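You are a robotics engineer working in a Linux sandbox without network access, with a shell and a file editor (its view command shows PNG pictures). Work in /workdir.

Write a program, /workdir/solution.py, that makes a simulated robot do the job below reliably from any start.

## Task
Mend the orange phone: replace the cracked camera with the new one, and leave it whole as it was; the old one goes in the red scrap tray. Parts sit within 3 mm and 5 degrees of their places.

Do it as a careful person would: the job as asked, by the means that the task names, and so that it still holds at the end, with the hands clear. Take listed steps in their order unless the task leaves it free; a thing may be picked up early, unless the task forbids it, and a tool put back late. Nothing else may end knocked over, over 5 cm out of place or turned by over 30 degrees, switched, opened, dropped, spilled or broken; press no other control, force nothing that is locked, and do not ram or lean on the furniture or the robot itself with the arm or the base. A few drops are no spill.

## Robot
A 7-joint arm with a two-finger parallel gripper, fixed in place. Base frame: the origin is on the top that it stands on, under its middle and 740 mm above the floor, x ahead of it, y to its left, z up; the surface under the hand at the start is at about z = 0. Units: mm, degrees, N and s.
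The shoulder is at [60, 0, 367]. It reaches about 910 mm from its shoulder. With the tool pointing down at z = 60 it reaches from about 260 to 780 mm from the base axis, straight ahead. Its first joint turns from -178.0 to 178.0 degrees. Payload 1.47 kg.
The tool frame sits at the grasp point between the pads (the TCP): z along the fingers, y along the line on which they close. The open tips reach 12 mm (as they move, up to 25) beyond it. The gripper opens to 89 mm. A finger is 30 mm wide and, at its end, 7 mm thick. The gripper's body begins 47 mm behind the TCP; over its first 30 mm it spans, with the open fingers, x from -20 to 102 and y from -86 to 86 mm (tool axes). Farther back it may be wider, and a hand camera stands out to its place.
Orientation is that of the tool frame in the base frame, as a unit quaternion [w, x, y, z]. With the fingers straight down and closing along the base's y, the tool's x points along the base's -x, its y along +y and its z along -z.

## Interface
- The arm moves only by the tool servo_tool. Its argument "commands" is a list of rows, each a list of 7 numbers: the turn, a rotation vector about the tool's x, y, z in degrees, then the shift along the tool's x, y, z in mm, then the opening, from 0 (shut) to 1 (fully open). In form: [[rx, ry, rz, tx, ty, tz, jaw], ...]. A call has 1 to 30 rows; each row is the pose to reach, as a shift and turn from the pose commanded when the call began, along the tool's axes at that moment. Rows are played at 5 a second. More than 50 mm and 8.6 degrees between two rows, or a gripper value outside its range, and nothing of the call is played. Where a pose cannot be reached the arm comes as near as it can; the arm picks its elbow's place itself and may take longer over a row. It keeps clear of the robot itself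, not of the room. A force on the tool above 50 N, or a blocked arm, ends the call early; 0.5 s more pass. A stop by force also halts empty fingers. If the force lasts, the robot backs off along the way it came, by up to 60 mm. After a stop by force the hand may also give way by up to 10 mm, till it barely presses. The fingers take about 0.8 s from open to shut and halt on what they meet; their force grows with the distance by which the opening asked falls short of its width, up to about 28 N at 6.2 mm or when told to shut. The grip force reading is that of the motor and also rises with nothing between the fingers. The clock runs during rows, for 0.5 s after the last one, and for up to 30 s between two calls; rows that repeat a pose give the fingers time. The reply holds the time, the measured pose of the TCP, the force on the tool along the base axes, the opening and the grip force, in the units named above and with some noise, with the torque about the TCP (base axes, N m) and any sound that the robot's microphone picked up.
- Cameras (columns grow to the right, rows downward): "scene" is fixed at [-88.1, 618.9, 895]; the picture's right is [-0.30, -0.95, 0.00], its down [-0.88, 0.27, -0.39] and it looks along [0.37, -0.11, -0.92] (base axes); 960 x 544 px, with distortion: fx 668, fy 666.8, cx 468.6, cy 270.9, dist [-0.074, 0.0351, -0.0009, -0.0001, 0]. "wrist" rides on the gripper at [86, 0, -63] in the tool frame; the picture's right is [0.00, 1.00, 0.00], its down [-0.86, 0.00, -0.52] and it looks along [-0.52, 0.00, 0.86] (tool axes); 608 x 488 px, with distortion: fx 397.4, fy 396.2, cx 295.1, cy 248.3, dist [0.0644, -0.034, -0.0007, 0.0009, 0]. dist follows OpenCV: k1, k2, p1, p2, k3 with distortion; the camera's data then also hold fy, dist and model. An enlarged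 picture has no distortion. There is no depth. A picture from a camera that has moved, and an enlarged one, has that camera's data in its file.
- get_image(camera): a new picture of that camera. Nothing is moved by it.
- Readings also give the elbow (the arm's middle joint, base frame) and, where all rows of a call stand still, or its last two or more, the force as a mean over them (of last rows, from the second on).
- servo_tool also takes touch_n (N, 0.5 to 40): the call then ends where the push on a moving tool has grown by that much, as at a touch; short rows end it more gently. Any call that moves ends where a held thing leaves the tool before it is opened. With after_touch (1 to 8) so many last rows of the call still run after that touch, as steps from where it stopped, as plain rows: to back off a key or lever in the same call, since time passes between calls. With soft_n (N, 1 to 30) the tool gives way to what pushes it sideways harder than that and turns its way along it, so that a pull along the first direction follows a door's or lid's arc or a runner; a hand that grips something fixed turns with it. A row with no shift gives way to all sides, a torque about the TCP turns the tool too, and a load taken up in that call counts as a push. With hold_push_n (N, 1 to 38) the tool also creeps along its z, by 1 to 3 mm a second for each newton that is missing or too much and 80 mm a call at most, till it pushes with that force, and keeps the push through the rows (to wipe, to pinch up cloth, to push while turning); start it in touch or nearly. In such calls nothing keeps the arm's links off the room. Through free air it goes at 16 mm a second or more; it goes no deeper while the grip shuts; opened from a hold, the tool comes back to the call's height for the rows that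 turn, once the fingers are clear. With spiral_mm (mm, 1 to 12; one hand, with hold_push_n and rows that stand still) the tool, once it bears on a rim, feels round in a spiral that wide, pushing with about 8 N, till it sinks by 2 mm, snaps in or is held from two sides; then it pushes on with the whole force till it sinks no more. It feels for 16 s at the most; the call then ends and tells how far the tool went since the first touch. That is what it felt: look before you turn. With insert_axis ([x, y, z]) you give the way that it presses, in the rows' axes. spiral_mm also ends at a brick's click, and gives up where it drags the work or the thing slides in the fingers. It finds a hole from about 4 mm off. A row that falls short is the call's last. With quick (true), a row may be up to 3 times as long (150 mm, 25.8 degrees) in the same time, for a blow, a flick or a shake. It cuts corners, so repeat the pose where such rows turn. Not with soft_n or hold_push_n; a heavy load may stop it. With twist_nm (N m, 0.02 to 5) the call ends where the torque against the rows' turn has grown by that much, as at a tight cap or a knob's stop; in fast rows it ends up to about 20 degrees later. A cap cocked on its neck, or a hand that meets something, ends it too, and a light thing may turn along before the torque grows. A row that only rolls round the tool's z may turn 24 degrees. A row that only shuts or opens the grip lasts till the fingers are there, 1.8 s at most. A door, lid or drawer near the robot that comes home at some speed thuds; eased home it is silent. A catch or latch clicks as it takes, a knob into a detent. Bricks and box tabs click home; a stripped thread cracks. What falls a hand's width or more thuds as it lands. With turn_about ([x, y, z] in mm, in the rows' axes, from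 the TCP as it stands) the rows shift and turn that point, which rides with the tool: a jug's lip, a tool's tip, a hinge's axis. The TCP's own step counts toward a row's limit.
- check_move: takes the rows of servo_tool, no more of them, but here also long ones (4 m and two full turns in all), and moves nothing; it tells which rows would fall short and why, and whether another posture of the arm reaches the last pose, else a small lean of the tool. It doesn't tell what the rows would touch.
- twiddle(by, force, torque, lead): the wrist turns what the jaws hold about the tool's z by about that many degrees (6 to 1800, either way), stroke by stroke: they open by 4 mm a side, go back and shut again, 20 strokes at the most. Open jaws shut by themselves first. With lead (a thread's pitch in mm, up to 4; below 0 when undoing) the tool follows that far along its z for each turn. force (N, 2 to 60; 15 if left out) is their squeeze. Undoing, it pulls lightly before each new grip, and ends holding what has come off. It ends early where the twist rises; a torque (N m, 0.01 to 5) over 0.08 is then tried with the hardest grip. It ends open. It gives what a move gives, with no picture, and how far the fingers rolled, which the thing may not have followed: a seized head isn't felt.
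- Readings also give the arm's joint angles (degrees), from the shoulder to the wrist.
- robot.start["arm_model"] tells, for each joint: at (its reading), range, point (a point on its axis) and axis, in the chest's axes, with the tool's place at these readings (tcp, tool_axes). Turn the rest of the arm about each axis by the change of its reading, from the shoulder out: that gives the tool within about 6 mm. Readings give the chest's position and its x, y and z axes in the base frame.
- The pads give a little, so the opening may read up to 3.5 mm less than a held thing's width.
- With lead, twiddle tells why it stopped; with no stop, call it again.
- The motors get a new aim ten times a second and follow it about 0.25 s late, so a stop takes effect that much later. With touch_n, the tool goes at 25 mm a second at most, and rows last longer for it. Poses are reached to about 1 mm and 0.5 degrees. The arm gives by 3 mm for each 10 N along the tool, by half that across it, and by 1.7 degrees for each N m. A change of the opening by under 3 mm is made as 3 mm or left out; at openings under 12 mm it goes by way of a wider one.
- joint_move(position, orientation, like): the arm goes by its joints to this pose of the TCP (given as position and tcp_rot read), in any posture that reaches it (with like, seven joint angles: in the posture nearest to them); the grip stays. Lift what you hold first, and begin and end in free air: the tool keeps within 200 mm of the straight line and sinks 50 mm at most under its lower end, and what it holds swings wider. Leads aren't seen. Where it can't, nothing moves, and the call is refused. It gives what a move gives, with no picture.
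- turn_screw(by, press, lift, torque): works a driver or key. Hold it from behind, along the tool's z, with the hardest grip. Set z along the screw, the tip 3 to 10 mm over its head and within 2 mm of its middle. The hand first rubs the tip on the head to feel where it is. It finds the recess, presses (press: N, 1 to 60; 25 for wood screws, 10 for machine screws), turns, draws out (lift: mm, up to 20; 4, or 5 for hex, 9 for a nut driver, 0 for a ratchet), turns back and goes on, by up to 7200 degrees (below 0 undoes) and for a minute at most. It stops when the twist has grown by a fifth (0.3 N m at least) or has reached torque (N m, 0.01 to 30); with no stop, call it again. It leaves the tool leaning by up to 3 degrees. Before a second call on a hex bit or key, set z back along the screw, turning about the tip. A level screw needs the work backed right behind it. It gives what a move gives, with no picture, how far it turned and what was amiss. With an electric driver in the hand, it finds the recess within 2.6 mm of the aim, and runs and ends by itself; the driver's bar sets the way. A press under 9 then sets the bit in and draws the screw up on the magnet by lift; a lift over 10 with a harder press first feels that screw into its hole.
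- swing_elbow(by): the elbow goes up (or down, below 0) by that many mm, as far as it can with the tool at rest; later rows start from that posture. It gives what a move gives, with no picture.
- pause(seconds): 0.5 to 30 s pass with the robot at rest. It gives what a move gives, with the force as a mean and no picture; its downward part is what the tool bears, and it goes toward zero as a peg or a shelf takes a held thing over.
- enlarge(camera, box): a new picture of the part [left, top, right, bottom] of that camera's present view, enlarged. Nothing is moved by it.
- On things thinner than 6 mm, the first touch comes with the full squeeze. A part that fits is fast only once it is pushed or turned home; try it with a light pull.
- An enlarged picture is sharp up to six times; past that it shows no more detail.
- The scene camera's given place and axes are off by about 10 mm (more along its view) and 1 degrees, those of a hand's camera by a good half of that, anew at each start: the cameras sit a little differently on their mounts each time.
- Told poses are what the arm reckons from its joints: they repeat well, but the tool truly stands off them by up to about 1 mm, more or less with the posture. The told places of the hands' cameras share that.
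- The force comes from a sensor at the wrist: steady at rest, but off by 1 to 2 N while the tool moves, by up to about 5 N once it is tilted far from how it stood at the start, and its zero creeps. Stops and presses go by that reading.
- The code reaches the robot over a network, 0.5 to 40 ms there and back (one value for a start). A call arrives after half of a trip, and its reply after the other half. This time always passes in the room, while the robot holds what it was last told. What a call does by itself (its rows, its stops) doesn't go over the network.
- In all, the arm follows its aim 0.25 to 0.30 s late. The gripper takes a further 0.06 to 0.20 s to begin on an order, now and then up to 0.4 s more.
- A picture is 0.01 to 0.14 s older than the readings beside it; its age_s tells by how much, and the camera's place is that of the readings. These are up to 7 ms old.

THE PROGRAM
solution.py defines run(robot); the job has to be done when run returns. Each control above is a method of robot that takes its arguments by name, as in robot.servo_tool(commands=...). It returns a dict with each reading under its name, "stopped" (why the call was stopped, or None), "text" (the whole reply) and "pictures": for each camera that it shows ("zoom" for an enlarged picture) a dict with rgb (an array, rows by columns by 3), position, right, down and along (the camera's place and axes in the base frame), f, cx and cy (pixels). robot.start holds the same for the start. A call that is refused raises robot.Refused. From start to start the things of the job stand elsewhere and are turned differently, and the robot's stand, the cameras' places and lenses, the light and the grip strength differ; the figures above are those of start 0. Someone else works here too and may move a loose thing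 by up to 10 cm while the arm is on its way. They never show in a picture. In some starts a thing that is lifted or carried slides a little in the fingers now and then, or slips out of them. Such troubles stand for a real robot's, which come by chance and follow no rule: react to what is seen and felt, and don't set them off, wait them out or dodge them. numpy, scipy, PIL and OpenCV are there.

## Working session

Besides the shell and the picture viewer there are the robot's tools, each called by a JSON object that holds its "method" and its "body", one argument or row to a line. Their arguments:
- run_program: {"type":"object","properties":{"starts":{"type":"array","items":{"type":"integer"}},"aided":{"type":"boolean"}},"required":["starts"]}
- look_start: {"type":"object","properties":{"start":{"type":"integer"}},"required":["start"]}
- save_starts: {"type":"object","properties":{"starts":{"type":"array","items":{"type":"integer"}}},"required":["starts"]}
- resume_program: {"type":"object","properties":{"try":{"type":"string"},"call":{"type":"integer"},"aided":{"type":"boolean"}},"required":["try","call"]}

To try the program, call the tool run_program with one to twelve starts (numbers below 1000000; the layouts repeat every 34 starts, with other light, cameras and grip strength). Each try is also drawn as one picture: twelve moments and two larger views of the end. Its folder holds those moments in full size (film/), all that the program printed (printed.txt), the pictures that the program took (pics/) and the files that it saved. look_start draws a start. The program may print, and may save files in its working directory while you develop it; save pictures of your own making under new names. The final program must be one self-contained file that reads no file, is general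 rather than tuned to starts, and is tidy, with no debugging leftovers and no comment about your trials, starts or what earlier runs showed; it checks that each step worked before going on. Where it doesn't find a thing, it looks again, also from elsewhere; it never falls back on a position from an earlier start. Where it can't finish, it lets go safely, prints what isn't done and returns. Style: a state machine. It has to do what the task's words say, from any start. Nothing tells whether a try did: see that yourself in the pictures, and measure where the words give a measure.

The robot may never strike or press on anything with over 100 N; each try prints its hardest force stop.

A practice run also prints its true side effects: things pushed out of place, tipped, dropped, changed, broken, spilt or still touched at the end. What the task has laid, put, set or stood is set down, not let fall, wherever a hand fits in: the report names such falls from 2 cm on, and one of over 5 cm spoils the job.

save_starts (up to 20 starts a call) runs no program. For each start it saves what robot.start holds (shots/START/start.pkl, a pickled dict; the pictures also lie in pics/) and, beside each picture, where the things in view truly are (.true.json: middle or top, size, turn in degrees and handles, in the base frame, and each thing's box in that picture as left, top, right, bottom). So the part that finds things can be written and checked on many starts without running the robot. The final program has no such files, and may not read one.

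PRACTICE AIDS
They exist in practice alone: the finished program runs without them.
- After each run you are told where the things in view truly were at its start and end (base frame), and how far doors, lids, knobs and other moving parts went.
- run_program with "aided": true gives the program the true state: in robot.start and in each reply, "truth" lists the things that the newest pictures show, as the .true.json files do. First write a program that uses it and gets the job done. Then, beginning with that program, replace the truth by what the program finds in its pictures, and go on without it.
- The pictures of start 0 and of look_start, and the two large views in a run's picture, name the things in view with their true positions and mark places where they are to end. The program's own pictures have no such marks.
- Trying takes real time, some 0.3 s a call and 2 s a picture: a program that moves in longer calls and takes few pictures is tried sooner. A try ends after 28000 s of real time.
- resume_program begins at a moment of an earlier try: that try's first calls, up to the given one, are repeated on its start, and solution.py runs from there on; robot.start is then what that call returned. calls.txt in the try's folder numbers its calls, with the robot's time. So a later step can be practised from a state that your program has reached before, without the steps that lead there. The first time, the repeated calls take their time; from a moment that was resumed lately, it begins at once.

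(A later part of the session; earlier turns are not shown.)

```bash
cd /workdir && wc -l dev/*.py && cat dev/core.py dev/hand.py
```

```text
  163 dev/bench.py
  153 dev/core.py
   19 dev/e1.py
  100 dev/hand.py
  338 dev/job.py
  120 dev/lib.py
   12 dev/mont.py
   25 dev/off.py
   16 dev/t1.py
   14 dev/t2.py
   15 dev/t3.py
   13 dev/tab.py
  263 dev/vis.py
 1251 total
import cv2
import numpy as np
from scipy.ndimage import gaussian_filter1d
from scipy.optimize import least_squares
from scipy.spatial.transform import Rotation

OPEN = 88.8


# ---------------------------------------------------------------- geometry

def rigid(shift=(0, 0, 0), turn=(0, 0, 0)):
    """A 4 x 4 pose from a shift (mm) and a rotation vector (degrees)."""
    pose = np.eye(4)
    pose[:3, :3] = Rotation.from_rotvec(np.asarray(turn, float), degrees=True).as_matrix()
    pose[:3, 3] = shift
    return pose


def flat(x, y, z, yaw=0.0):
    return rigid((x, y, z), (0, 0, yaw))


def hand_pose(x, y, z, heading=180.0, lean=0.0):
    """Fingers down, hand camera toward heading; lean tips the hand away from its camera."""
    return flat(x, y, z, heading) @ rigid(turn=(0, -lean, 0)) @ rigid(turn=(180, 0, 0))


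def moved(pose, shift):
    return rigid(shift) @ pose


def apply(pose, points):
    return np.asarray(points, float) @ pose[:3, :3].T + pose[:3, 3]


def inverse(pose):
    return np.linalg.inv(pose)


def turn_of(pose):
    return Rotation.from_matrix(pose[:3, :3]).as_rotvec(degrees=True)


def yaw_of(pose):
    return float(np.degrees(np.arctan2(pose[1, 0], pose[0, 0])))


def tilt_of(pose):
    return float(np.degrees(np.arccos(np.clip(pose[2, 2], -1, 1))))


def wrap(angle, period=360.0):
    return (angle + period / 2) % period - period / 2


def direction(angle):
    return np.array([np.cos(np.radians(angle)), np.sin(np.radians(angle))])


def tool_pose(reading):
    w, x, y, z = reading["tcp_rot"]
    pose = rigid(reading["position"])
    pose[:3, :3] = Rotation.from_quat([x, y, z, w]).as_matrix()
    return pose


def camera_pose(picture):
    pose = rigid(picture["position"])
    axes = np.column_stack([picture["right"], picture["down"], picture["along"]])
    pose[:3, :3] = Rotation.from_matrix(axes).as_matrix()
    return pose


def tip_depth(opening):
    """How far the fingertips reach beyond the TCP."""
    return float(np.interp(opening, [0, 12, 18, 27, 36, 44, 52.8, 61.9, 76.1, 88.8],
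                           [24.5, 25.2, 25.3, 25.05, 24.5, 23.7, 22.5, 20.8, 16.8, 12.2]))


# ---------------------------------------------------------------- pictures

class View:
    """One picture with the pose of its camera and, for the hand's camera, of the fingers in front of it."""

    def __init__(self, picture, pose, tool=None, opening=OPEN, gains=(1, 1, 1)):
        self.rgb = np.asarray(picture["rgb"], np.float32) * np.asarray(gains, np.float32)
        self.pose, self.tool, self.opening = pose, tool, opening
        self.focal = np.array([picture["f"], picture.get("fy", picture["f"])], float)
        self.centre = np.array([picture["cx"], picture["cy"]], float)
        self.dist = np.asarray(picture.get("dist", np.zeros(5)), float)
        self.size = np.array(self.rgb.shape[1::-1])

    def project(self, points, pose=None):
        local = apply(inverse(self.pose if pose is None else pose), points)
        depth = np.maximum(local[..., 2], 1e-3)
        x, y = np.clip(local[..., 0] / depth, -1.6, 1.6), np.clip(local[..., 1] / depth, -1.6, 1.6)
        k1, k2, p1, p2, k3 = self.dist
        r2 = np.minimum(x * x + y * y, 2.2)
        gain = 1 + r2 * (k1 + r2 * (k2 + r2 * k3))
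        bent = np.stack([x * gain + 2 * p1 * x * y + p2 * (r2 + 2 * x * x),
                         y * gain + p1 * (r2 + 2 * y * y) + 2 * p2 * x * y], -1)
        return bent * self.focal + self.centre

    def sees(self, points):
        """Which points lie in the picture and not behind a finger."""
        pixels = self.project(points)
        seen = np.all((pixels >= 2) & (pixels <= self.size - 3), -1)
        if self.tool is not None:
            eye = apply(inverse(self.tool), self.pose[:3, 3])
            sight = apply(inverse(self.tool), points) - eye
            for x in (17, 0, -15):
                share = (x - eye[0]) / np.minimum(sight[..., 0], -1e-6)
                rise = tip_depth(self.opening) + 1 - eye[2] - share * sight[..., 2]
                beside = np.abs(eye[1] + share * sight[..., 1]) - self.opening / 2
                seen &= ~((share < 1) & (rise > 0) & (beside > -1.2) & (beside < 11 + 0.8 * rise))
        return seen

    def slide_to(self, point, z):
        """Where the line of sight through a point meets the level z."""
        eye = self.pose[:3, 3]
        return eye + (point - eye) * (z - eye[2]) / (point[2] - eye[2])

    def sample(self, pixels):
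        pixels = pixels.astype(np.float32)
        return cv2.remap(self.rgb, pixels[..., 0], pixels[..., 1], cv2.INTER_LINEAR, borderMode=cv2.BORDER_REPLICATE)

    def plan(self, grid, z):
        """The picture as seen from straight above on the level z, and where it holds."""
        points = grid.points(z)
        return self.sample(self.project(points)), self.sees(points)


class Grid:
    """A raster over the bench: columns run along x, rows along y."""

    def __init__(self, low, high, step):
        self.low, self.step = np.asarray(low, float), step
        self.shape = tuple(np.ceil((np.asarray(high) - self.low) / step).astype(int)[::-1] + 1)

    @classmethod
    def around(cls, centre, half, step):
        return cls(np.asarray(centre[:2]) - half, np.asarray(centre[:2]) + half, step)

    def points(self, z):
        rows, columns = np.indices(self.shape)
        return np.dstack([self.place(np.dstack([columns, rows])), np.full(self.shape, z)])

    def place(self, cells):
        return self.low + np.asarray(cells, float) * self.step

    def cell(self, places):
        return (np.asarray(places, float)[..., :2] - self.low) / self.step


# ---------------------------------------------------------------- motion

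class Trouble(Exception):
    """A step did not work; the state machine decides what comes next."""


class Hand:
    """Moves the tool. Poses are given in the working frame."""

    def __init__(self, robot):
        self.robot = robot
        self.reading = robot.start
        self.frame = np.eye(4)
        self.opening = OPEN
        self.sounds = ""

    @property
    def pose(self):
        return inverse(self.frame) @ tool_pose(self.reading)

    @property
    def height(self):
        return self.pose[2, 3]

    @property
    def width(self):
        return self.reading["width"]

    @property
    def force(self):
        return np.asarray(self.reading.get("mean force", self.reading["contact_force"])) @ self.frame[:3, :3]

    def heard(self, sound):
        return sound in self.sounds

    def play(self, steps, **options):
        """Plays rows of (turn, shift) along the tool's axes; tells why they were cut short."""
        jaw = float(np.clip(self.opening / OPEN, 0, 1))
        rows = [[*map(float, step), jaw] for step in steps]
        self.reading = self.robot.servo_tool(commands=rows, **options)
        self.sounds += str(self.reading.get("heard", ""))
        return self.reading["stopped"]

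    def rest(self, rows=2, **options):
        return self.play(np.zeros((rows, 6)), **options)

    def set_opening(self, opening, rows=2):
        self.opening = min(opening, OPEN)
        self.rest(rows)

    def offset_to(self, goal):
        offset = inverse(self.pose) @ goal
        return np.r_[turn_of(offset), offset[:3, 3]]

    def move(self, goal, step=40.0, **options):
        """Goes straight to a pose, in as many calls as that takes."""
        while True:
            offset = self.offset_to(goal)
            turn = 7.5 if np.hypot(*offset[:2]) > 2 else 8.2
            count = int(max(1, np.ceil(np.linalg.norm(offset[3:]) / step), np.ceil(np.linalg.norm(offset[:3]) / turn)))
            shares = np.arange(1, count + 1) / count
            if count > 1:
                shares = np.r_[0.4 / count, shares[:-1], 1 - 0.4 / count, 1]
            stopped = self.play(np.outer(shares[:30], offset), **options)
            if stopped or len(shares) <= 30:
                return stopped

    def shift(self, by, step=40.0, **options):
        return self.move(moved(self.pose, by), step, **options)

    def settle(self, goal, within=0.25, tries=7):
        """Creeps up on a pose until the measured pose agrees with it."""
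        for attempt in range(tries):
            offset = self.offset_to(goal)
            if np.hypot(*offset[3:5]) < within and abs(offset[5]) < 2 * within and np.abs(offset[:3]).max() < within:
                return
            if np.linalg.norm(offset[3:]) > 3 or np.linalg.norm(offset[:3]) > 2:
                self.move(goal, 20)
            else:
                self.play([0.65 * offset] * 2)

    def touch_down(self, depth, force=2.5, step=1.0):
        """Sinks by up to depth; true if something was met on the way."""
        down = self.pose[:3, :3].T @ [0, 0, -1]
        while depth > 1e-6:
            count = int(min(30, np.ceil(depth / step)))
            stretch = min(depth, count * step)
            if self.play([np.r_[0, 0, 0, down * stretch * k / count] for k in range(1, count + 1)], touch_n=force):
                return True
            depth -= stretch
        return False

    def unload(self):
        """Lets a push die away, so that the hand does not jump when the grip opens."""
        for _ in range(6):
            self.rest(6, hold_push_n=1, soft_n=1)
            if np.linalg.norm(self.force) < 2.5:
                return
```

```bash
cd /workdir && cat dev/vis.py
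```

```text
# ---------------------------------------------------------------- edge models

def outline(x, y, length, width, radius, spacing, top=0.0, bottom=None, rounding=0.0, hole=False):
    """Points round a rounded rectangle: place, normal into the air, top, bottom, rounding."""
    half = np.array([length, width]) / 2 - radius
    rows = []
    for side in range(4):
        normal, along = direction(90 * side), direction(90 * side + 90)
        out, span = abs(half @ normal), abs(half @ along)
        count = int(round(2 * span / spacing))
        rows += [(normal * (out + radius) + along * span * ((2 * k + 1) / count - 1), normal) for k in range(count)]
        count = int(round(np.pi / 2 * radius / spacing))
        for k in range(count):
            bend = direction(90 * (side + (k + 0.5) / count))
            rows.append((normal * out + along * span + bend * radius, bend))
    return np.array([[x + place[0], y + place[1], *(-normal if hole else normal),
                      top, top if bottom is None else bottom, rounding] for place, normal in rows])


def circle(x, y, radius, spacing, **options):
    return outline(x, y, 2 * radius, 2 * radius, radius, spacing, **options)


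class Shape:
    """The edges of a thing, about the middle of its top face."""

    def __init__(self, *curves):
        table = np.vstack(curves)
        self.places, self.normals = table[:, :2], table[:, 2:4]
        self.top, self.bottom, self.rounding = table[:, 4:].T
        self.radius = np.linalg.norm(self.places, axis=1).max()

    def edges(self, eye):
        """Where the edges show from an eye: a wall that faces it ends at its foot."""
        ahead = np.sum((eye[:2] - self.places) * self.normals, axis=1)
        slant = np.arctan2(np.maximum(-ahead, 0), eye[2] - self.top)
        inset = self.rounding * (1 - np.cos(slant))
        z = np.where(ahead > 0, self.bottom, self.top - self.rounding * (1 - np.sin(slant)))
        return np.column_stack([self.places - self.normals * inset[:, None], z])


class Match:
    """Edges found in a view near those of a shape, each as a plane through the camera."""

    def __init__(self, view, shape, pose, reach):
        self.view = view
        eye = apply(inverse(pose), view.pose[:3, 3])
        points = shape.edges(eye)
        normals = np.column_stack([shape.normals, np.zeros(len(points))])
        tangents = np.cross([0, 0, 1], normals)
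        self.pixel = np.linalg.norm(eye) / view.focal[0]
        reach = max(reach, 2 * self.pixel)
        step = max(self.pixel / 2, reach / 14)
        count = int(np.ceil(reach / step)) + 3
        offsets = np.arange(-count, count + 1) * step
        profile = points[:, None] + normals[:, None] * offsets[:, None]
        colours = np.mean([view.sample(view.project(apply(pose, profile + tangents[:, None] * k * 2 * step)))
                           for k in (-1, 0, 1)], axis=0)
        slope = gaussian_filter1d(colours, 1.5, axis=1, order=1)
        strength = 3.8 * np.linalg.norm(slope, axis=2)
        before, middle, after = strength[:, :-2], strength[:, 1:-1], strength[:, 2:]
        peaks = (middle >= before) & (middle > after) & (np.abs(offsets[1:-1]) <= reach)
        merit = peaks * middle / (middle + 25) * np.exp(-(offsets[1:-1] / reach) ** 2)
        best = (np.arange(len(points)), merit.argmax(axis=1))
        bend = np.minimum(before[best] - 2 * middle[best] + after[best], -1e-6)
        found = offsets[1:-1][best[1]] + step * np.clip(0.5 * (before[best] - after[best]) / bend, -1, 1)
        seen = view.sees(apply(pose, points))
        keep = seen & peaks[best] & (middle[best] > 13)
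        planes = np.cross(points + normals * found[:, None] - eye, tangents)
        planes /= np.linalg.norm(planes, axis=1, keepdims=True)
        self.points = points[keep]
        self.planes = planes[keep] @ (inverse(view.pose) @ pose)[:3, :3].T
        self.weights = np.minimum(middle[best][keep] / 40, 1)
        self.seen, self.total = seen.sum(), len(points)

    def misfit(self, pose, camera=None):
        local = apply(inverse(self.view.pose if camera is None else camera) @ pose, self.points)
        return np.sum(local * self.planes, axis=1)

    def agreeing(self, pose):
        return np.sum(np.abs(self.misfit(pose)) < 0.25 + 0.7 * self.pixel)


def soften(residuals, scale):
    """Residuals whose squares sum to a loss that forgives outliers."""
    return np.sign(residuals) * np.sqrt(np.log1p((residuals / scale) ** 2))


LEVEL = (9, 9, 0.01, 0.01, 0.01, 9)


def fit(views, shape, start, slack=LEVEL, reach=3.0):
    """Fits a shape to views; slack is the doubt in shift and turn. Gives the pose and the share of edges found."""
    change = np.zeros(6)
    slack = np.asarray(slack, float)
    for share in (1, 0.7, 0.45, 0.3, 0.2):
        span = max(reach * share, 0.7)
        matches = [Match(view, shape, start @ rigid(change[:3], change[3:]), span) for view in views]

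        def residuals(trial):
            pose = start @ rigid(trial[:3], trial[3:])
            return np.concatenate([trial / slack] + [
                0.6 * match.weights * soften(match.misfit(pose), span / 4) for match in matches])

        change = least_squares(residuals, change, x_scale=np.minimum(slack, 1), max_nfev=12).x
    pose = start @ rigid(change[:3], change[3:])
    seen = sum(max(match.seen, 0.6 * match.total) for match in matches)
    return pose, sum(match.agreeing(pose) for match in matches) / seen


def search(view, shape, grid, z, yaws, count=3):
    """The level poses at which a shape agrees best with the edges of a view."""
    image, valid = view.plan(grid, z)
    image = cv2.GaussianBlur(image, (0, 0), 0.8)
    gx, gy = cv2.Sobel(image, cv2.CV_32F, 1, 0) / 8, cv2.Sobel(image, cv2.CV_32F, 0, 1) / 8
    field = np.dstack([(gx * gx - gy * gy).sum(-1), 2 * (gx * gy).sum(-1)])
    field *= (valid / ((gx * gx + gy * gy).sum(-1) + 30))[..., None]
    half = int(shape.radius / grid.step) + 2
    field = cv2.copyMakeBorder(cv2.GaussianBlur(field, (0, 0), 0.8), *[half] * 4, cv2.BORDER_CONSTANT)
    upper = shape.top > -3
    angles = np.arctan2(shape.normals[upper, 1], shape.normals[upper, 0])
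    found = []
    for yaw in yaws:
        cells = np.round(shape.places[upper] @ flat(0, 0, 0, yaw)[:2, :2].T / grid.step).astype(int) + half
        doubled = 2 * (angles + np.radians(yaw))
        template = np.zeros((2 * half + 1, 2 * half + 1, 2), np.float32)
        np.add.at(template, (cells[:, 1], cells[:, 0]), np.column_stack([np.cos(doubled), np.sin(doubled)]))
        _, score, _, cell = cv2.minMaxLoc(cv2.matchTemplate(field, template, cv2.TM_CCORR))
        found.append((score, flat(*grid.place(cell), z, yaw)))
    poses = []
    for _, pose in sorted(found, key=lambda entry: -entry[0]):
        if all(np.linalg.norm(pose[:2, 3] - other[:2, 3]) > 6 or abs(wrap(yaw_of(pose) - yaw_of(other))) > 12
               for other in poses):
            poses.append(pose)
    return poses[:count]


SCREWS = Shape(*[circle(72 * i, 42 * j, 4.05, 0.8) for i in (-1, 1) for j in (-1, 1)])
SCREW_HEIGHT, CASE_HEIGHT = 12.0, 36.0
CASE = Shape(outline(0, 0, 124.6, 61.6, 9, 3, bottom=-11.5, rounding=2.5),
             outline(47.6, 0, 17, 45.4, 4, 2, bottom=-1.4, hole=True))
SHELL = Shape(outline(0, 0, 121, 58, 7, 3, bottom=-10.3, rounding=1.5),
              outline(48, 0, 14.8, 43.6, 2.8, 2), circle(21.6, 0, 4.9, 1.5))
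SHIELD = Shape(outline(0, 0, 37.7, 53.8, 1.5, 3, bottom=-0.8), circle(-8.6, -0.5, 4.95, 1),
               outline(-13.1, -13, 5.4, 4.4, 0, 1.2), outline(-4.05, -12.95, 6.9, 6.5, 0, 1.2),
               outline(-5.2, 12.75, 6.2, 6.5, 0, 1.2))
BRACKET = Shape(outline(0, 0, 14, 47.8, 1.2, 1.5, bottom=-0.4),
                *[circle(0, y, radius, 1, bottom=-0.4, hole=True)
                  for y, radius in ((-14.3, 3.75), (-0.5, 4.6), (14.5, 5.4))])
CAMERA = Shape(outline(0, 0, 12.8, 12.8, 0.8, 0.8, rounding=0.25), circle(0, 0, 5.25, 0.7), circle(0, 0, 4.25, 1.5))
CAMERA_BACK = Shape(outline(0, 0, 12.8, 12.8, 0.8, 0.8, rounding=0.25))
TRAY = Shape(outline(0, 0, 84.5, 100.5, 12, 3, bottom=-14, rounding=1),
             outline(0, 0, 77, 93, 9, 5, bottom=-10, hole=True))


# ---------------------------------------------------------------- finding things

def blobs(mask, grid, least):
    """The patches of a mask that cover at least so many square mm, largest first, as places."""
    count, labels, stats, _ = cv2.connectedComponentsWithStats(mask.astype(np.uint8))
    order = sorted(range(1, count), key=lambda k: -stats[k, cv2.CC_STAT_AREA])
    return [grid.place(np.argwhere(labels == k)[:, ::-1]) for k in order
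            if stats[k, cv2.CC_STAT_AREA] * grid.step ** 2 >= least]


def disc(diameter, grid):
    size = 2 * int(diameter / grid.step / 2) + 1
    return cv2.getStructuringElement(cv2.MORPH_ELLIPSE, (size, size))


def morph(mask, operation, diameter, grid):
    return cv2.morphologyEx(mask.astype(np.uint8), operation, disc(diameter, grid)) > 0


def channels(image):
    return np.moveaxis(image + 4, -1, 0)


def is_orange(image):
    red, green, blue = channels(image)
    return (red > 1.55 * green) & (green > 1.6 * blue)


def is_blue(image):
    red, green, blue = channels(image)
    return (blue > 1.55 * red) & (blue > 1.3 * green)


def is_red(image):
    red, green, blue = channels(image)
    return (red > 1.5 * green) & (green < 1.6 * blue)


def is_green(image):
    red, green, blue = channels(image)
    return (green > 1.5 * red) & (green > 1.3 * blue)


def is_gold(image):
    red, green, blue = channels(image)
    return (green > 0.6 * red) & (green < 1.04 * red) & (green > 1.4 * blue) & (green - blue > 14)


def share_of(test, view, pose, places):
    """The share of these places on a thing whose colour passes a test."""
    points = apply(pose, places)
    seen = view.sees(points)
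    return float(test(view.sample(view.project(points)[None])[0][seen]).mean()) if seen.any() else 0.0


def patch(length, width, x=0.0, y=0.0, z=0.0):
    return np.array([[x + a * length, y + b * width, z]
                     for a in np.linspace(-0.5, 0.5, 7) for b in np.linspace(-0.5, 0.5, 7)])


def spot_phone(view, grid):
    """The pose of the phone in its jig, from a view of the whole bench; None if it does not show."""
    image, valid = view.plan(grid, CASE_HEIGHT)
    orange = morph(is_orange(cv2.GaussianBlur(image, (0, 0), 1)) & valid, cv2.MORPH_OPEN, 10, grid)
    jig = np.vstack([patch(120, 6, y=side * 42, z=SCREW_HEIGHT - CASE_HEIGHT) for side in (-1, 1)])
    best, best_share = None, 0.5
    for places in blobs(orange, grid, 3000):
        centre, sides, angle = cv2.minAreaRect(places.astype(np.float32))
        if not (48 < min(sides) < 80 and 90 < max(sides) < 150):
            continue
        angle += 90 * (sides[0] < sides[1])
        yaws = angle + np.add.outer([0, 180], [-4, -2, 0, 2, 4]).ravel()
        for guess in search(view, CASE, Grid.around(centre, 90, 1.0), CASE_HEIGHT, yaws):
            pose, share = fit([view], CASE, guess, (9, 9, 9, 0.01, 0.01, 9), 4)
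            window = share_of(is_orange, view, pose, patch(8, 30, x=47.6))
            if share > best_share and window < 0.5 and share_of(is_blue, view, pose, jig) > 0.3:
                best, best_share = moved(pose, view.slide_to(pose[:3, 3], CASE_HEIGHT) - pose[:3, 3]), share
    return best


def calibrate(views):
    """From views of the jig's screws: how the hand's camera sits off its told pose, and where the jig is."""
    def unpack(values):
        return rigid(values[:3], values[3:6]), flat(values[6], values[7], SCREW_HEIGHT, values[8])

    def misfits(values):
        error, jig = unpack(values)
        return np.concatenate([match.misfit(jig, match.view.pose @ error) for match in matches])

    guesses = []
    for view in views:
        case = search(view, CASE, Grid.around((0, 0), 95, 1.0), CASE_HEIGHT, (-2, 0, 2), 1)[0]
        for reach in (7, 3):
            case, _ = fit([view], CASE, case, (9, 9, 9, 0.5, 0.5, 3), reach)
        guesses.append(case @ rigid((0, 0, SCREW_HEIGHT - CASE_HEIGHT)))
    doubt = np.array([10, 10, 10, 1, 1, 1, 20, 20, 5])
    values = np.zeros(9)
    for scales in ((10, 1.5), (1.5, 0.5)):
        matches = [Match(view, SCREWS, fit([view], SCREWS, guess, (2, 2, 2, 0.5, 0.5, 1), 2.5)[0], 0.8)
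                   for view, guess in zip(views, guesses)]
        for scale in scales:
            values = least_squares(lambda trial: np.r_[soften(misfits(trial), scale), trial / doubt], values).x
        error, jig = unpack(values)
        guesses = [view.pose @ inverse(view.pose @ error) @ jig for view in views]
    agreeing = np.sum(np.abs(misfits(values)) < 0.6) / (len(views) * len(SCREWS.places))
    return error, moved(jig, (0, 0, -SCREW_HEIGHT)), agreeing
```

```bash
cd /workdir && cat dev/bench.py dev/job.py
```

```text
# ---------------------------------------------------------------- the bench

BENCH_COLOUR = np.array([120.0, 140.0, 155.0])
MAT_HEIGHT, TRAY_HEIGHT, TRAY_DEPTH, POST_HEIGHT = 2.0, 16.0, 12.0, 11.0


class Eyes:
    """The hand's camera, corrected for how it sits on its mount and for the colour of the light."""

    def __init__(self, hand):
        self.hand, self.robot = hand, hand.robot
        self.lens = self.robot.start["pictures"]["wrist"]
        self.mount = inverse(tool_pose(self.robot.start)) @ camera_pose(self.lens)
        self.error = np.eye(4)
        self.gains = np.ones(3)

    def view(self, picture):
        told = inverse(self.hand.frame) @ camera_pose(picture)
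        return View(picture, told @ self.error, told @ inverse(self.mount), self.hand.width, self.gains)

    def look(self):
        return self.view(self.robot.get_image(camera="wrist")["pictures"]["wrist"])

    def enlarge(self, box):
        return self.view(self.robot.enlarge(camera="wrist", box=[int(edge) for edge in box])["pictures"]["zoom"])

    def look_at(self, pose, length, width):
        """An enlarged view of a rectangle."""
        view = View(self.lens, self.hand.pose @ self.mount @ self.error)
        pixels = view.project(apply(pose, patch(length, width)))
        scale = np.clip(np.max(np.ptp(pixels, axis=0) / view.size), 1 / 6, 0.99)
        size = view.size * scale
        corner = np.clip((pixels.min(0) + pixels.max(0) - size) / 2, 0, view.size - 1 - size)
        return self.enlarge(np.r_[corner, corner + size])

    def quarters(self):
        size = np.array(self.lens["rgb"].shape[1::-1]) - 1
        return [self.enlarge(np.r_[size * corner, size * np.add(corner, 0.57)])
                for corner in ((0, 0), (0.43, 0), (0, 0.43), (0.43, 0.43))]


class Block:
    """A box that the hand has to keep off; its pose is that of its top face."""

    def __init__(self, pose, length, width):
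        self.pose, self.half = pose, np.array([length, width]) / 2

    def beside(self, points):
        beyond = np.abs(apply(inverse(self.pose), points)[..., :2]) - self.half
        return np.linalg.norm(np.maximum(beyond, 0), axis=-1) + np.minimum(beyond.max(axis=-1), 0)

    def gap(self, points):
        above = points[..., 2] - self.pose[2, 3]
        return np.where(above > 0.3, np.maximum(self.beside(points), 2 + above), self.beside(points))


JIG = [Block(flat(0, 0, SCREW_HEIGHT), 158, 98), Block(flat(0, 0, CASE_HEIGHT), 128, 66)]


def hand_outline(opening):
    """Points on the outside of the fingers and of the hand's body, in the tool frame."""
    tip = tip_depth(opening)
    fingers = [(x, side * (opening / 2 + share * (7 + 0.45 * rise)), tip - rise)
               for x in np.linspace(-15, 15, 7) for side in (-1, 1) for share in (0, 1) for rise in (0, 7, 15, 30)]
    body = [(x, y, -47) for x in (-20, 40, 102) for y in (-86, 0, 86)]
    body += [(x, y, z) for x in (-55, 105) for y in (-55, 0, 55) for z in (-77, -130, -200)]
    return np.array(fingers), np.array(body, float)


def bench_colour(image, valid):
    plain = valid & ~(is_red(image) | is_orange(image) | is_blue(image) | is_green(image))
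    return np.median(image[plain], axis=0)


def find_tray(view, grid):
    """The pose of the tray's rim, or None."""
    image, valid = view.plan(grid, TRAY_HEIGHT)
    if not blobs(is_red(image) & valid, grid, 1500):
        return None
    best, best_share = None, 0.55
    for guess in search(view, TRAY, grid, TRAY_HEIGHT, range(0, 180, 4), 5):
        pose, share = fit([view], TRAY, guess, (9, 9, 1.5, 0.01, 0.01, 9), 4)
        if share > best_share and share_of(is_red, view, pose, patch(55, 70, z=-TRAY_DEPTH)) > 0.6:
            best, best_share = pose, share
    return best


class Bench:
    """A map of what stands round the jig, made from views from above."""

    grid = Grid((-290, -400), (290, 400), 2.0)

    def __init__(self, views, loose):
        cells = self.grid.points(0)
        image, nearest = np.zeros(cells.shape, np.float32), np.full(self.grid.shape, np.inf)
        for view in views:
            plan, valid = view.plan(self.grid, 0)
            distance = np.where(valid, np.linalg.norm(cells - view.pose[:3, 3], axis=-1), np.inf)
            plan *= BENCH_COLOUR / bench_colour(plan, valid & (cells[..., 0] < 100))
            image[distance < nearest] = plan[distance < nearest]
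            nearest = np.minimum(nearest, distance)
        seen = np.isfinite(nearest)
        image = cv2.GaussianBlur(image, (0, 0), 0.8)
        trays = (find_tray(view, self.grid) for view in views)
        self.tray = next((tray for tray in trays if tray is not None), None)
        self.fixed = list(JIG)
        for places in blobs(is_green(image) & (cells[..., 1] > -250), self.grid, 900)[:1]:
            self.fixed.append(Block(flat(*cv2.minAreaRect(places.astype(np.float32))[0], POST_HEIGHT), 13, 13))

        tone = np.log((image + 4) / BENCH_COLOUR)
        self.table = seen & (np.ptp(tone, axis=-1) < 0.14) & (np.abs(tone.mean(axis=-1)) < 0.8)
        self.table = morph(self.table, cv2.MORPH_CLOSE, 5, self.grid)
        self.mat = morph(is_red(image), cv2.MORPH_CLOSE, 5, self.grid)
        known = np.zeros(self.grid.shape, bool)
        for block in self.blocks(loose):
            known |= block.beside(cells) < 22
        if self.tray is not None:
            in_tray = Block(self.tray, 90, 106).beside(cells) < 4
            self.mat &= ~in_tray
            known |= in_tray
        self.mat = morph(self.mat, cv2.MORPH_OPEN, 16, self.grid)
        tall = morph(seen & ~(self.table | self.mat | known), cv2.MORPH_OPEN, 14, self.grid)
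        self.tall = np.zeros(self.grid.shape, bool)
        for places in blobs(tall, self.grid, 9000):
            cv2.fillConvexPoly(self.tall.view(np.uint8), cv2.convexHull(np.int32(self.grid.cell(places))), 1)
        self.tall_gap = self.distances(~self.tall)
        self.table_room, self.mat_room = self.distances(self.table & ~self.tall), self.distances(self.mat & ~self.tall)

    def distances(self, mask):
        return cv2.distanceTransform(mask.astype(np.uint8), cv2.DIST_L2, 5) * self.grid.step

    def read(self, layer, places):
        cells = np.clip(np.round(self.grid.cell(places)).astype(int), 0, np.array(self.grid.shape[::-1]) - 1)
        return layer[cells[..., 1], cells[..., 0]]

    def level(self, place):
        """The height of what a thing at this place would lie on."""
        if self.in_tray(place):
            return self.tray[2, 3] - TRAY_DEPTH
        around = np.asarray(place[:2]) + 16 * direction(np.arange(0, 360, 30)).T
        return MAT_HEIGHT if self.read(self.mat, around).mean() > 0.5 else 0.0

    def in_tray(self, place):
        return self.tray is not None and Block(self.tray, 77, 93).beside(np.r_[place[:2], 0]) < 0

    def blocks(self, loose):
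        walls = []
        if self.tray is not None:
            walls = [Block(self.tray @ flat(x, y, 0), length, width) for x, y, length, width in
                     ((40, 0, 6, 101), (-40, 0, 6, 101), (0, 48, 85, 6), (0, -48, 85, 6))]
        return self.fixed + walls + loose

    def clearance(self, poses, opening, loose):
        """For each pose of the tool, the room that its fingers have; the body counts for less, as it needs more."""
        fingers, body = hand_outline(opening)
        poses = np.asarray(poses)
        points = np.einsum("nij,pj->npi", poses[:, :3, :3], np.vstack([fingers, body])) + poses[:, None, :3, 3]
        behind_leaflet = points - np.maximum(points[..., 2:], 0) * [0.3, 0, 0]
        gaps = np.min([self.read(self.tall_gap, behind_leaflet)] + [block.gap(points) for block in self.blocks(loose)], 0)
        gaps[:, len(fingers):] -= 5
        return gaps.min(axis=1)


# ---------------------------------------------------------------- the parts

def is_white(image):
    return (image.min(axis=-1) > 90) & (np.ptp(image, axis=-1) < 0.3 * image.max(axis=-1))


def is_grey(image):
    return np.ptp(image, axis=-1) < 0.4 * image.max(axis=-1) + 12


@dataclass(eq=False)
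class Part:
    """A part of the phone. Its frame is that of its shape: x toward the phone's camera end."""

    name: str
    shape: Shape
    colour: Callable
    length: float
    width: float
    thickness: float
    seat: np.ndarray
    tool_height: float
    entry: float
    heading: float = 180.0
    pad_offset: float = 0.0
    loose_tool_height: float = None
    seated: bool = True
    place: np.ndarray = None
    troubles: int = 0

    @property
    def is_camera(self):
        return self.shape is CAMERA

    def grasp(self, height=None):
        """The tool's pose on the part; pad_offset is where the part lies along the tool's x."""
        x, y = -self.pad_offset * direction(self.heading)
        return hand_pose(x, y, height or self.tool_height, self.heading)

    def block(self):
        return Block(flat(*self.place[:3, 3], yaw_of(self.place)), self.length, self.width)


def camera_part(name, seated):
    return Part(name, CAMERA, is_gold, 12.8, 12.8, 4.3, flat(48, 15, 30.8), 22.6, 6,
                heading=90, pad_offset=-6, seated=seated)


def phone_layers():
    """What covers the camera, from the outside in. entry is how far above its seat a part is still free."""
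    return [
        Part("bumper case", CASE, is_orange, 124.6, 61.6, 11.0, flat(0, 0, CASE_HEIGHT), 11.7, 13,
             loose_tool_height=15.5),
        Part("rear shell", SHELL, is_white, 121, 58, 9.9, flat(0, 0, 34.1), 14.3, 13),
        Part("top shield", SHIELD, is_grey, 37.7, 54, 8.6, flat(36.7, 0, 33.0), 17.5, 11),
        Part("lens bracket", BRACKET, is_grey, 14, 48, 5.6, flat(48, 0, 32.2), 19.3, 8),
    ]


# ---------------------------------------------------------------- the job

CARRY_HEIGHT, TRAVEL_HEIGHT, SAFE_HEIGHT = 41.0, 100.0, 370.0
NEAREST_REACH, FARTHEST_REACH = 300.0, 760.0
FLIP_OFFSET = -11.0
MOST_TROUBLES = 12


class Repair:
    """The state machine. Each state is a method that returns the next one, or None at the end."""

    def __init__(self, robot):
        self.robot = robot
        self.hand = Hand(robot)
        self.eyes = Eyes(self.hand)
        self.bench = None
        self.layers = phone_layers()
        self.old, self.new = camera_part("cracked camera", True), camera_part("new camera", False)
        self.part = None
        self.hold = None
        self.new_ready = self.scrapped = False
        self.lens = None
        self.setup_troubles = 0

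    def run(self):
        state = self.find_phone
        while state is not None:
            try:
                state = state()
            except (Trouble, self.robot.Refused) as trouble:
                state = self.recover(trouble)

    # ------------------------------------------------------------ getting one's bearings

    def find_phone(self):
        self.hand.frame = np.eye(4)
        self.hand.shift((0, 0, SAFE_HEIGHT - self.hand.height))
        room = Grid((-900, -900), (900, 900), 3.0)
        for swing in (0, 35, -70, -35, 140):
            if swing:
                self.hand.travel(flat(0, 0, 0, swing) @ self.hand.pose, SAFE_HEIGHT)
            picture = self.robot.get_image(camera="scene")["pictures"]["scene"]
            phone = spot_phone(View(picture, camera_pose(picture)), room)
            if phone is None:
                phone = spot_phone(self.eyes.look(), room)
            if phone is not None:
                self.hand.frame = flat(*phone[:2, 3], 0, yaw_of(phone))
                return self.measure_jig
        raise Trouble("the phone does not show")

    def measure_jig(self):
        hand, eyes = self.hand, self.eyes
        hand.unwind(hand_pose(-60, -20, SAFE_HEIGHT))
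        view = eyes.look()
        grid = Grid.around((-40, 0), 170, 2.0)
        eyes.gains = eyes.gains * BENCH_COLOUR / bench_colour(*view.plan(grid, 0))
        phone = spot_phone(eyes.look(), grid)
        if phone is None:
            raise Trouble("the phone is not where it seemed to be")
        hand.frame = hand.frame @ flat(*phone[:2, 3], 0, yaw_of(phone))
        views = []
        for stop in ((0, 60, 160), (0, -60, 160), (5, 0, 125), (0, 0, 130, 135), (0, 0, 130, 90), (0, 0, 140, 50)):
            hand.travel(hand_pose(*stop), 0)
            hand.rest(1)
            views.append(eyes.look())
        error, jig, share = calibrate(views)
        if share < 0.5:
            raise Trouble("the jig's screws could not be measured")
        eyes.error, hand.frame = eyes.error @ error, hand.frame @ jig
        self.survey()
        return self.choose_step

    def overview(self, side):
        self.hand.opening = OPEN
        self.hand.travel(hand_pose(-20, 0, 250), TRAVEL_HEIGHT)
        self.hand.travel(hand_pose(-20, 85 * side, 340, lean=25), 0)

    def survey(self):
        views = []
        self.overview(-1)
        for side in (-1, 1):
            self.hand.travel(hand_pose(-20, 85 * side, 340, lean=25), 0)
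            views.append(self.eyes.look())
        self.bench = Bench(views, self.loose_blocks())

    def loose_blocks(self, but=None):
        return [part.block() for part in self.layers + [self.old, self.new]
                if part is not but and not part.seated and part.place is not None]

    # ------------------------------------------------------------ what comes next

    def choose_step(self):
        if not self.new_ready:
            self.part = self.new
            return self.check_new_camera
        if not self.scrapped:
            for self.part in self.layers + [self.old]:
                if self.part.seated:
                    return self.pull_off
                if self.part.place is None or self.part is self.old or self.on_jig(self.part):
                    return self.fetch
        for self.part in [self.new] + self.layers[::-1]:
            if not self.part.seated:
                return self.fetch
        return self.final_check

    def deliver(self):
        """Where the part in the hand goes."""
        if self.part is self.old:
            return self.scrap if self.bench.tray is not None else self.lay_aside
        if self.part is self.new and self.lens != "up":
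            return self.turn_over if self.lens == "down" else self.lay_aside
        return self.seat if self.scrapped and self.fit_to_seat() else self.lay_aside

    def on_jig(self, part):
        return JIG[0].beside(apply(part.place, patch(part.length, part.width))).min() < 0

    def recover(self, trouble):
        self.let_go()
        if self.bench is None:
            self.setup_troubles += 1
            if self.setup_troubles < 3:
                return self.find_phone
        else:
            self.part.troubles += 1
            if self.part.troubles < MOST_TROUBLES:
                return self.choose_step
        self.give_up(trouble)
        return None

    def let_go(self):
        """Sets down what the hand still holds and takes the hand up."""
        hand = self.hand
        hand.unload()
        if self.hold is not None and self.holding():
            try:
                self.lay_aside()
            except (Trouble, self.robot.Refused):
                hand.touch_down(hand.height)
                self.release()
        self.hold = None
        hand.shift((0, 0, max(TRAVEL_HEIGHT - hand.height, 10)), 15)

    def give_up(self, trouble):
        missing = [] if self.scrapped else ["the cracked camera is not in the scrap tray"]
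        missing += [f"the {part.name} is not fitted" for part in [self.new] + self.layers[::-1] if not part.seated]
        print(f"Stopped, because {trouble}. Not done: {'; '.join(missing) or 'the last check'}.")
        self.hand.shift((0, 0, max(200 - self.hand.height, 0)))

    # ------------------------------------------------------------ finding a loose part

    def reachable(self, poses):
        places = np.array([apply(self.hand.frame, pose[:3, 3]) for pose in poses])
        reach = np.hypot(places[:, 0], places[:, 1])
        wrist = np.array([self.hand.wrist_angle(pose) for pose in poses])
        return (reach > NEAREST_REACH) & (reach < FARTHEST_REACH) & (np.abs(wrist) < 166)

    def look_from(self, x, y, z):
        """Takes the open hand to a place near this one from which it can look down."""
        offsets = sorted(((dx, dy) for dx in range(-120, 121, 20) for dy in range(-120, 121, 20)),
                         key=lambda offset: np.hypot(*offset))
        poses = [hand_pose(x + dx, y + dy, z) for dx, dy in offsets]
        usable = self.reachable(poses) & (self.bench.clearance(poses, OPEN, []) > 8)
        if not usable.any():
            raise Trouble(f"the {self.part.name} lies out of sight")
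        self.hand.opening = OPEN
        self.hand.travel(poses[usable.argmax()], TRAVEL_HEIGHT)
        self.hand.rest(1)

    def locate(self, part):
        """Finds a loose part: where it was last seen, else all over the bench."""
        inspect = self.inspect_camera if part.is_camera else self.inspect_layer
        guess, part.place = part.place, None
        if guess is not None:
            part.place = inspect(part, guess)
        for side in (1, -1):
            if part.place is not None:
                return
            if side == 1:
                self.survey()
            else:
                self.overview(side)
            guesses = self.camera_guesses(part) if part.is_camera else self.layer_guesses(part)
            part.place = next((pose for pose in (inspect(part, guess) for guess in guesses) if pose is not None), None)
        if part.place is None:
            raise Trouble(f"the {part.name} does not show")

    def layer_guesses(self, part):
        view = self.eyes.look()
        step = 1.5 if part.length > 100 else 0.9
        yaws = range(0, 360, 4 if part.length > 100 else 6)
        found = []
        for grid, z in ((Grid((-270, -330), (250, 330), step), part.thickness + 1),
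                        (Grid((-100, -70), (100, 70), step), part.seat[2, 3] + 4)):
            for guess in search(view, part.shape, grid, z, yaws, 4):
                pose, share = fit([view], part.shape, guess, (9, 9, 9, 6, 6, 9))
                found.append((share * (0.3 + self.colour_share(part, view, pose)), pose))
        return [pose for _, pose in sorted(found, key=lambda entry: -entry[0])[:4]]

    def colour_share(self, part, view, pose):
        strip = patch(2, 0.7 * part.width, x=-0.44 * part.length + 0.02 * part.length * (part.length > 30))
        return share_of(part.colour, view, pose, strip)

    def inspect_layer(self, part, guess):
        x, y, z = guess[:3, 3]
        self.look_from(x, y, z + 60 + 0.55 * part.length)
        view = self.eyes.look_at(guess, part.length + 50, part.width + 50)
        yaws = yaw_of(guess) + np.add.outer((0, 180), np.arange(-24, 25, 3)).ravel()
        grid = Grid.around((x, y), part.shape.radius + 30, 0.5 + part.length / 250)
        best, best_share = None, 0.62
        for pose in search(view, part.shape, grid, z, yaws) + [guess]:
            for reach in (5, 2):
                pose, share = fit([view], part.shape, pose, (5, 5, 3, 2, 2, 5), reach)
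            if share > best_share and self.colour_share(part, view, pose) > 0.5:
                best, best_share = pose, share
        return best

    def camera_guesses(self, part):
        other = self.old if part is self.new else self.new
        phone_open = not self.layers[0].seated
        grid = Grid((-280, -300), (260, 320), 0.7)
        found = []
        for view in self.eyes.quarters():
            image, valid = view.plan(grid, 4)
            gold = morph(is_gold(cv2.GaussianBlur(image, (0, 0), 0.8)) & valid, cv2.MORPH_CLOSE, 8, grid)
            for places in blobs(gold, grid, 15):
                place = np.r_[places.mean(axis=0), 4]
                blocks = self.loose_blocks(part) if other.place is not None else []
                if (np.ptp(places, axis=0).max() > 26 or self.bench.read(self.bench.tall_gap, place) < 4
                        or any(block.beside(place) < 3 for block in blocks)):
                    continue
                in_phone = JIG[1].beside(view.slide_to(place, 33)) < 0
                if in_phone:
                    place = view.slide_to(place, 33 if phone_open else 40)
                found.append((min(len(places) * grid.step ** 2, 120) - 100 * in_phone, place))
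        guesses = []
        for _, place in sorted(found, key=lambda entry: -entry[0]):
            if all(np.linalg.norm(place - guess[:3, 3]) > 12 for guess in guesses):
                guesses.append(flat(*place))
        return guesses[:5]

    def inspect_camera(self, part, guess):
        """The pose of a camera module near the guess; sets lens to up, down or aslant."""
        x, y, z = guess[:3, 3]
        views, sights = [], []
        for side in (-1, 1):
            self.look_from(x + 20, y + 45 * side, z + 150)
            view = self.eyes.look_at(guess, 56, 56)
            grid = Grid.around((x, y), 28, 0.25)
            image, valid = view.plan(grid, z)
            gold = morph(is_gold(cv2.GaussianBlur(image, (0, 0), 1)) & valid, cv2.MORPH_CLOSE, 4, grid)
            patches = [places for places in blobs(gold, grid, 12) if np.ptp(places, axis=0).max() < 24]
            if not patches:
                return None
            centre, sides, angle = cv2.minAreaRect(patches[0].astype(np.float32))
            views.append(view)
            sights.append((np.r_[centre, z], angle + 90 * (sides[0] < sides[1])))
        levels = np.arange(2.0, 46.0, 0.5)
        misses = [np.linalg.norm(views[0].slide_to(sights[0][0], level) - views[1].slide_to(sights[1][0], level))
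                  for level in levels]
        z = levels[np.argmin(misses)]
        middle = np.mean([view.slide_to(sight[0], z) for view, sight in zip(views, sights)], axis=0)
        if self.old.seated and np.linalg.norm(middle - self.old.seat[:3, 3]) < 8:
            return None
        rim = [(a, b, 0) for a in (-5.4, 5.4) for b in (-5.4, 5.4)]
        for self.lens, shape in (("up", CAMERA), ("down", CAMERA_BACK)):
            for level in sorted({z, self.bench.level(middle) + part.thickness}):
                grid = Grid.around(middle, 15, 0.25)
                pose = search(views[0], shape, grid, level, range(0, 90, 5), 1)[0]
                pose, share = fit(views, shape, pose, (3, 3, 3, 1.5, 1.5, 9), 2)
                blank = np.mean([share_of(is_gold, view, pose, patch(6, 6)) for view in views])
                framed = np.mean([share_of(is_gold, view, pose, rim) for view in views])
                if share > 0.7 and framed > 0.7 and tilt_of(pose) < 4 and (blank > 0.8 if shape is CAMERA_BACK else blank < 0.3):
                    return flat(*pose[:3, 3], yaw_of(pose))
        self.lens = "aslant"
        along = np.degrees(np.angle(sum(np.exp(2j * np.radians(sight[1])) for sight in sights))) / 2
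        return flat(*middle[:2], z + 3, along)
```

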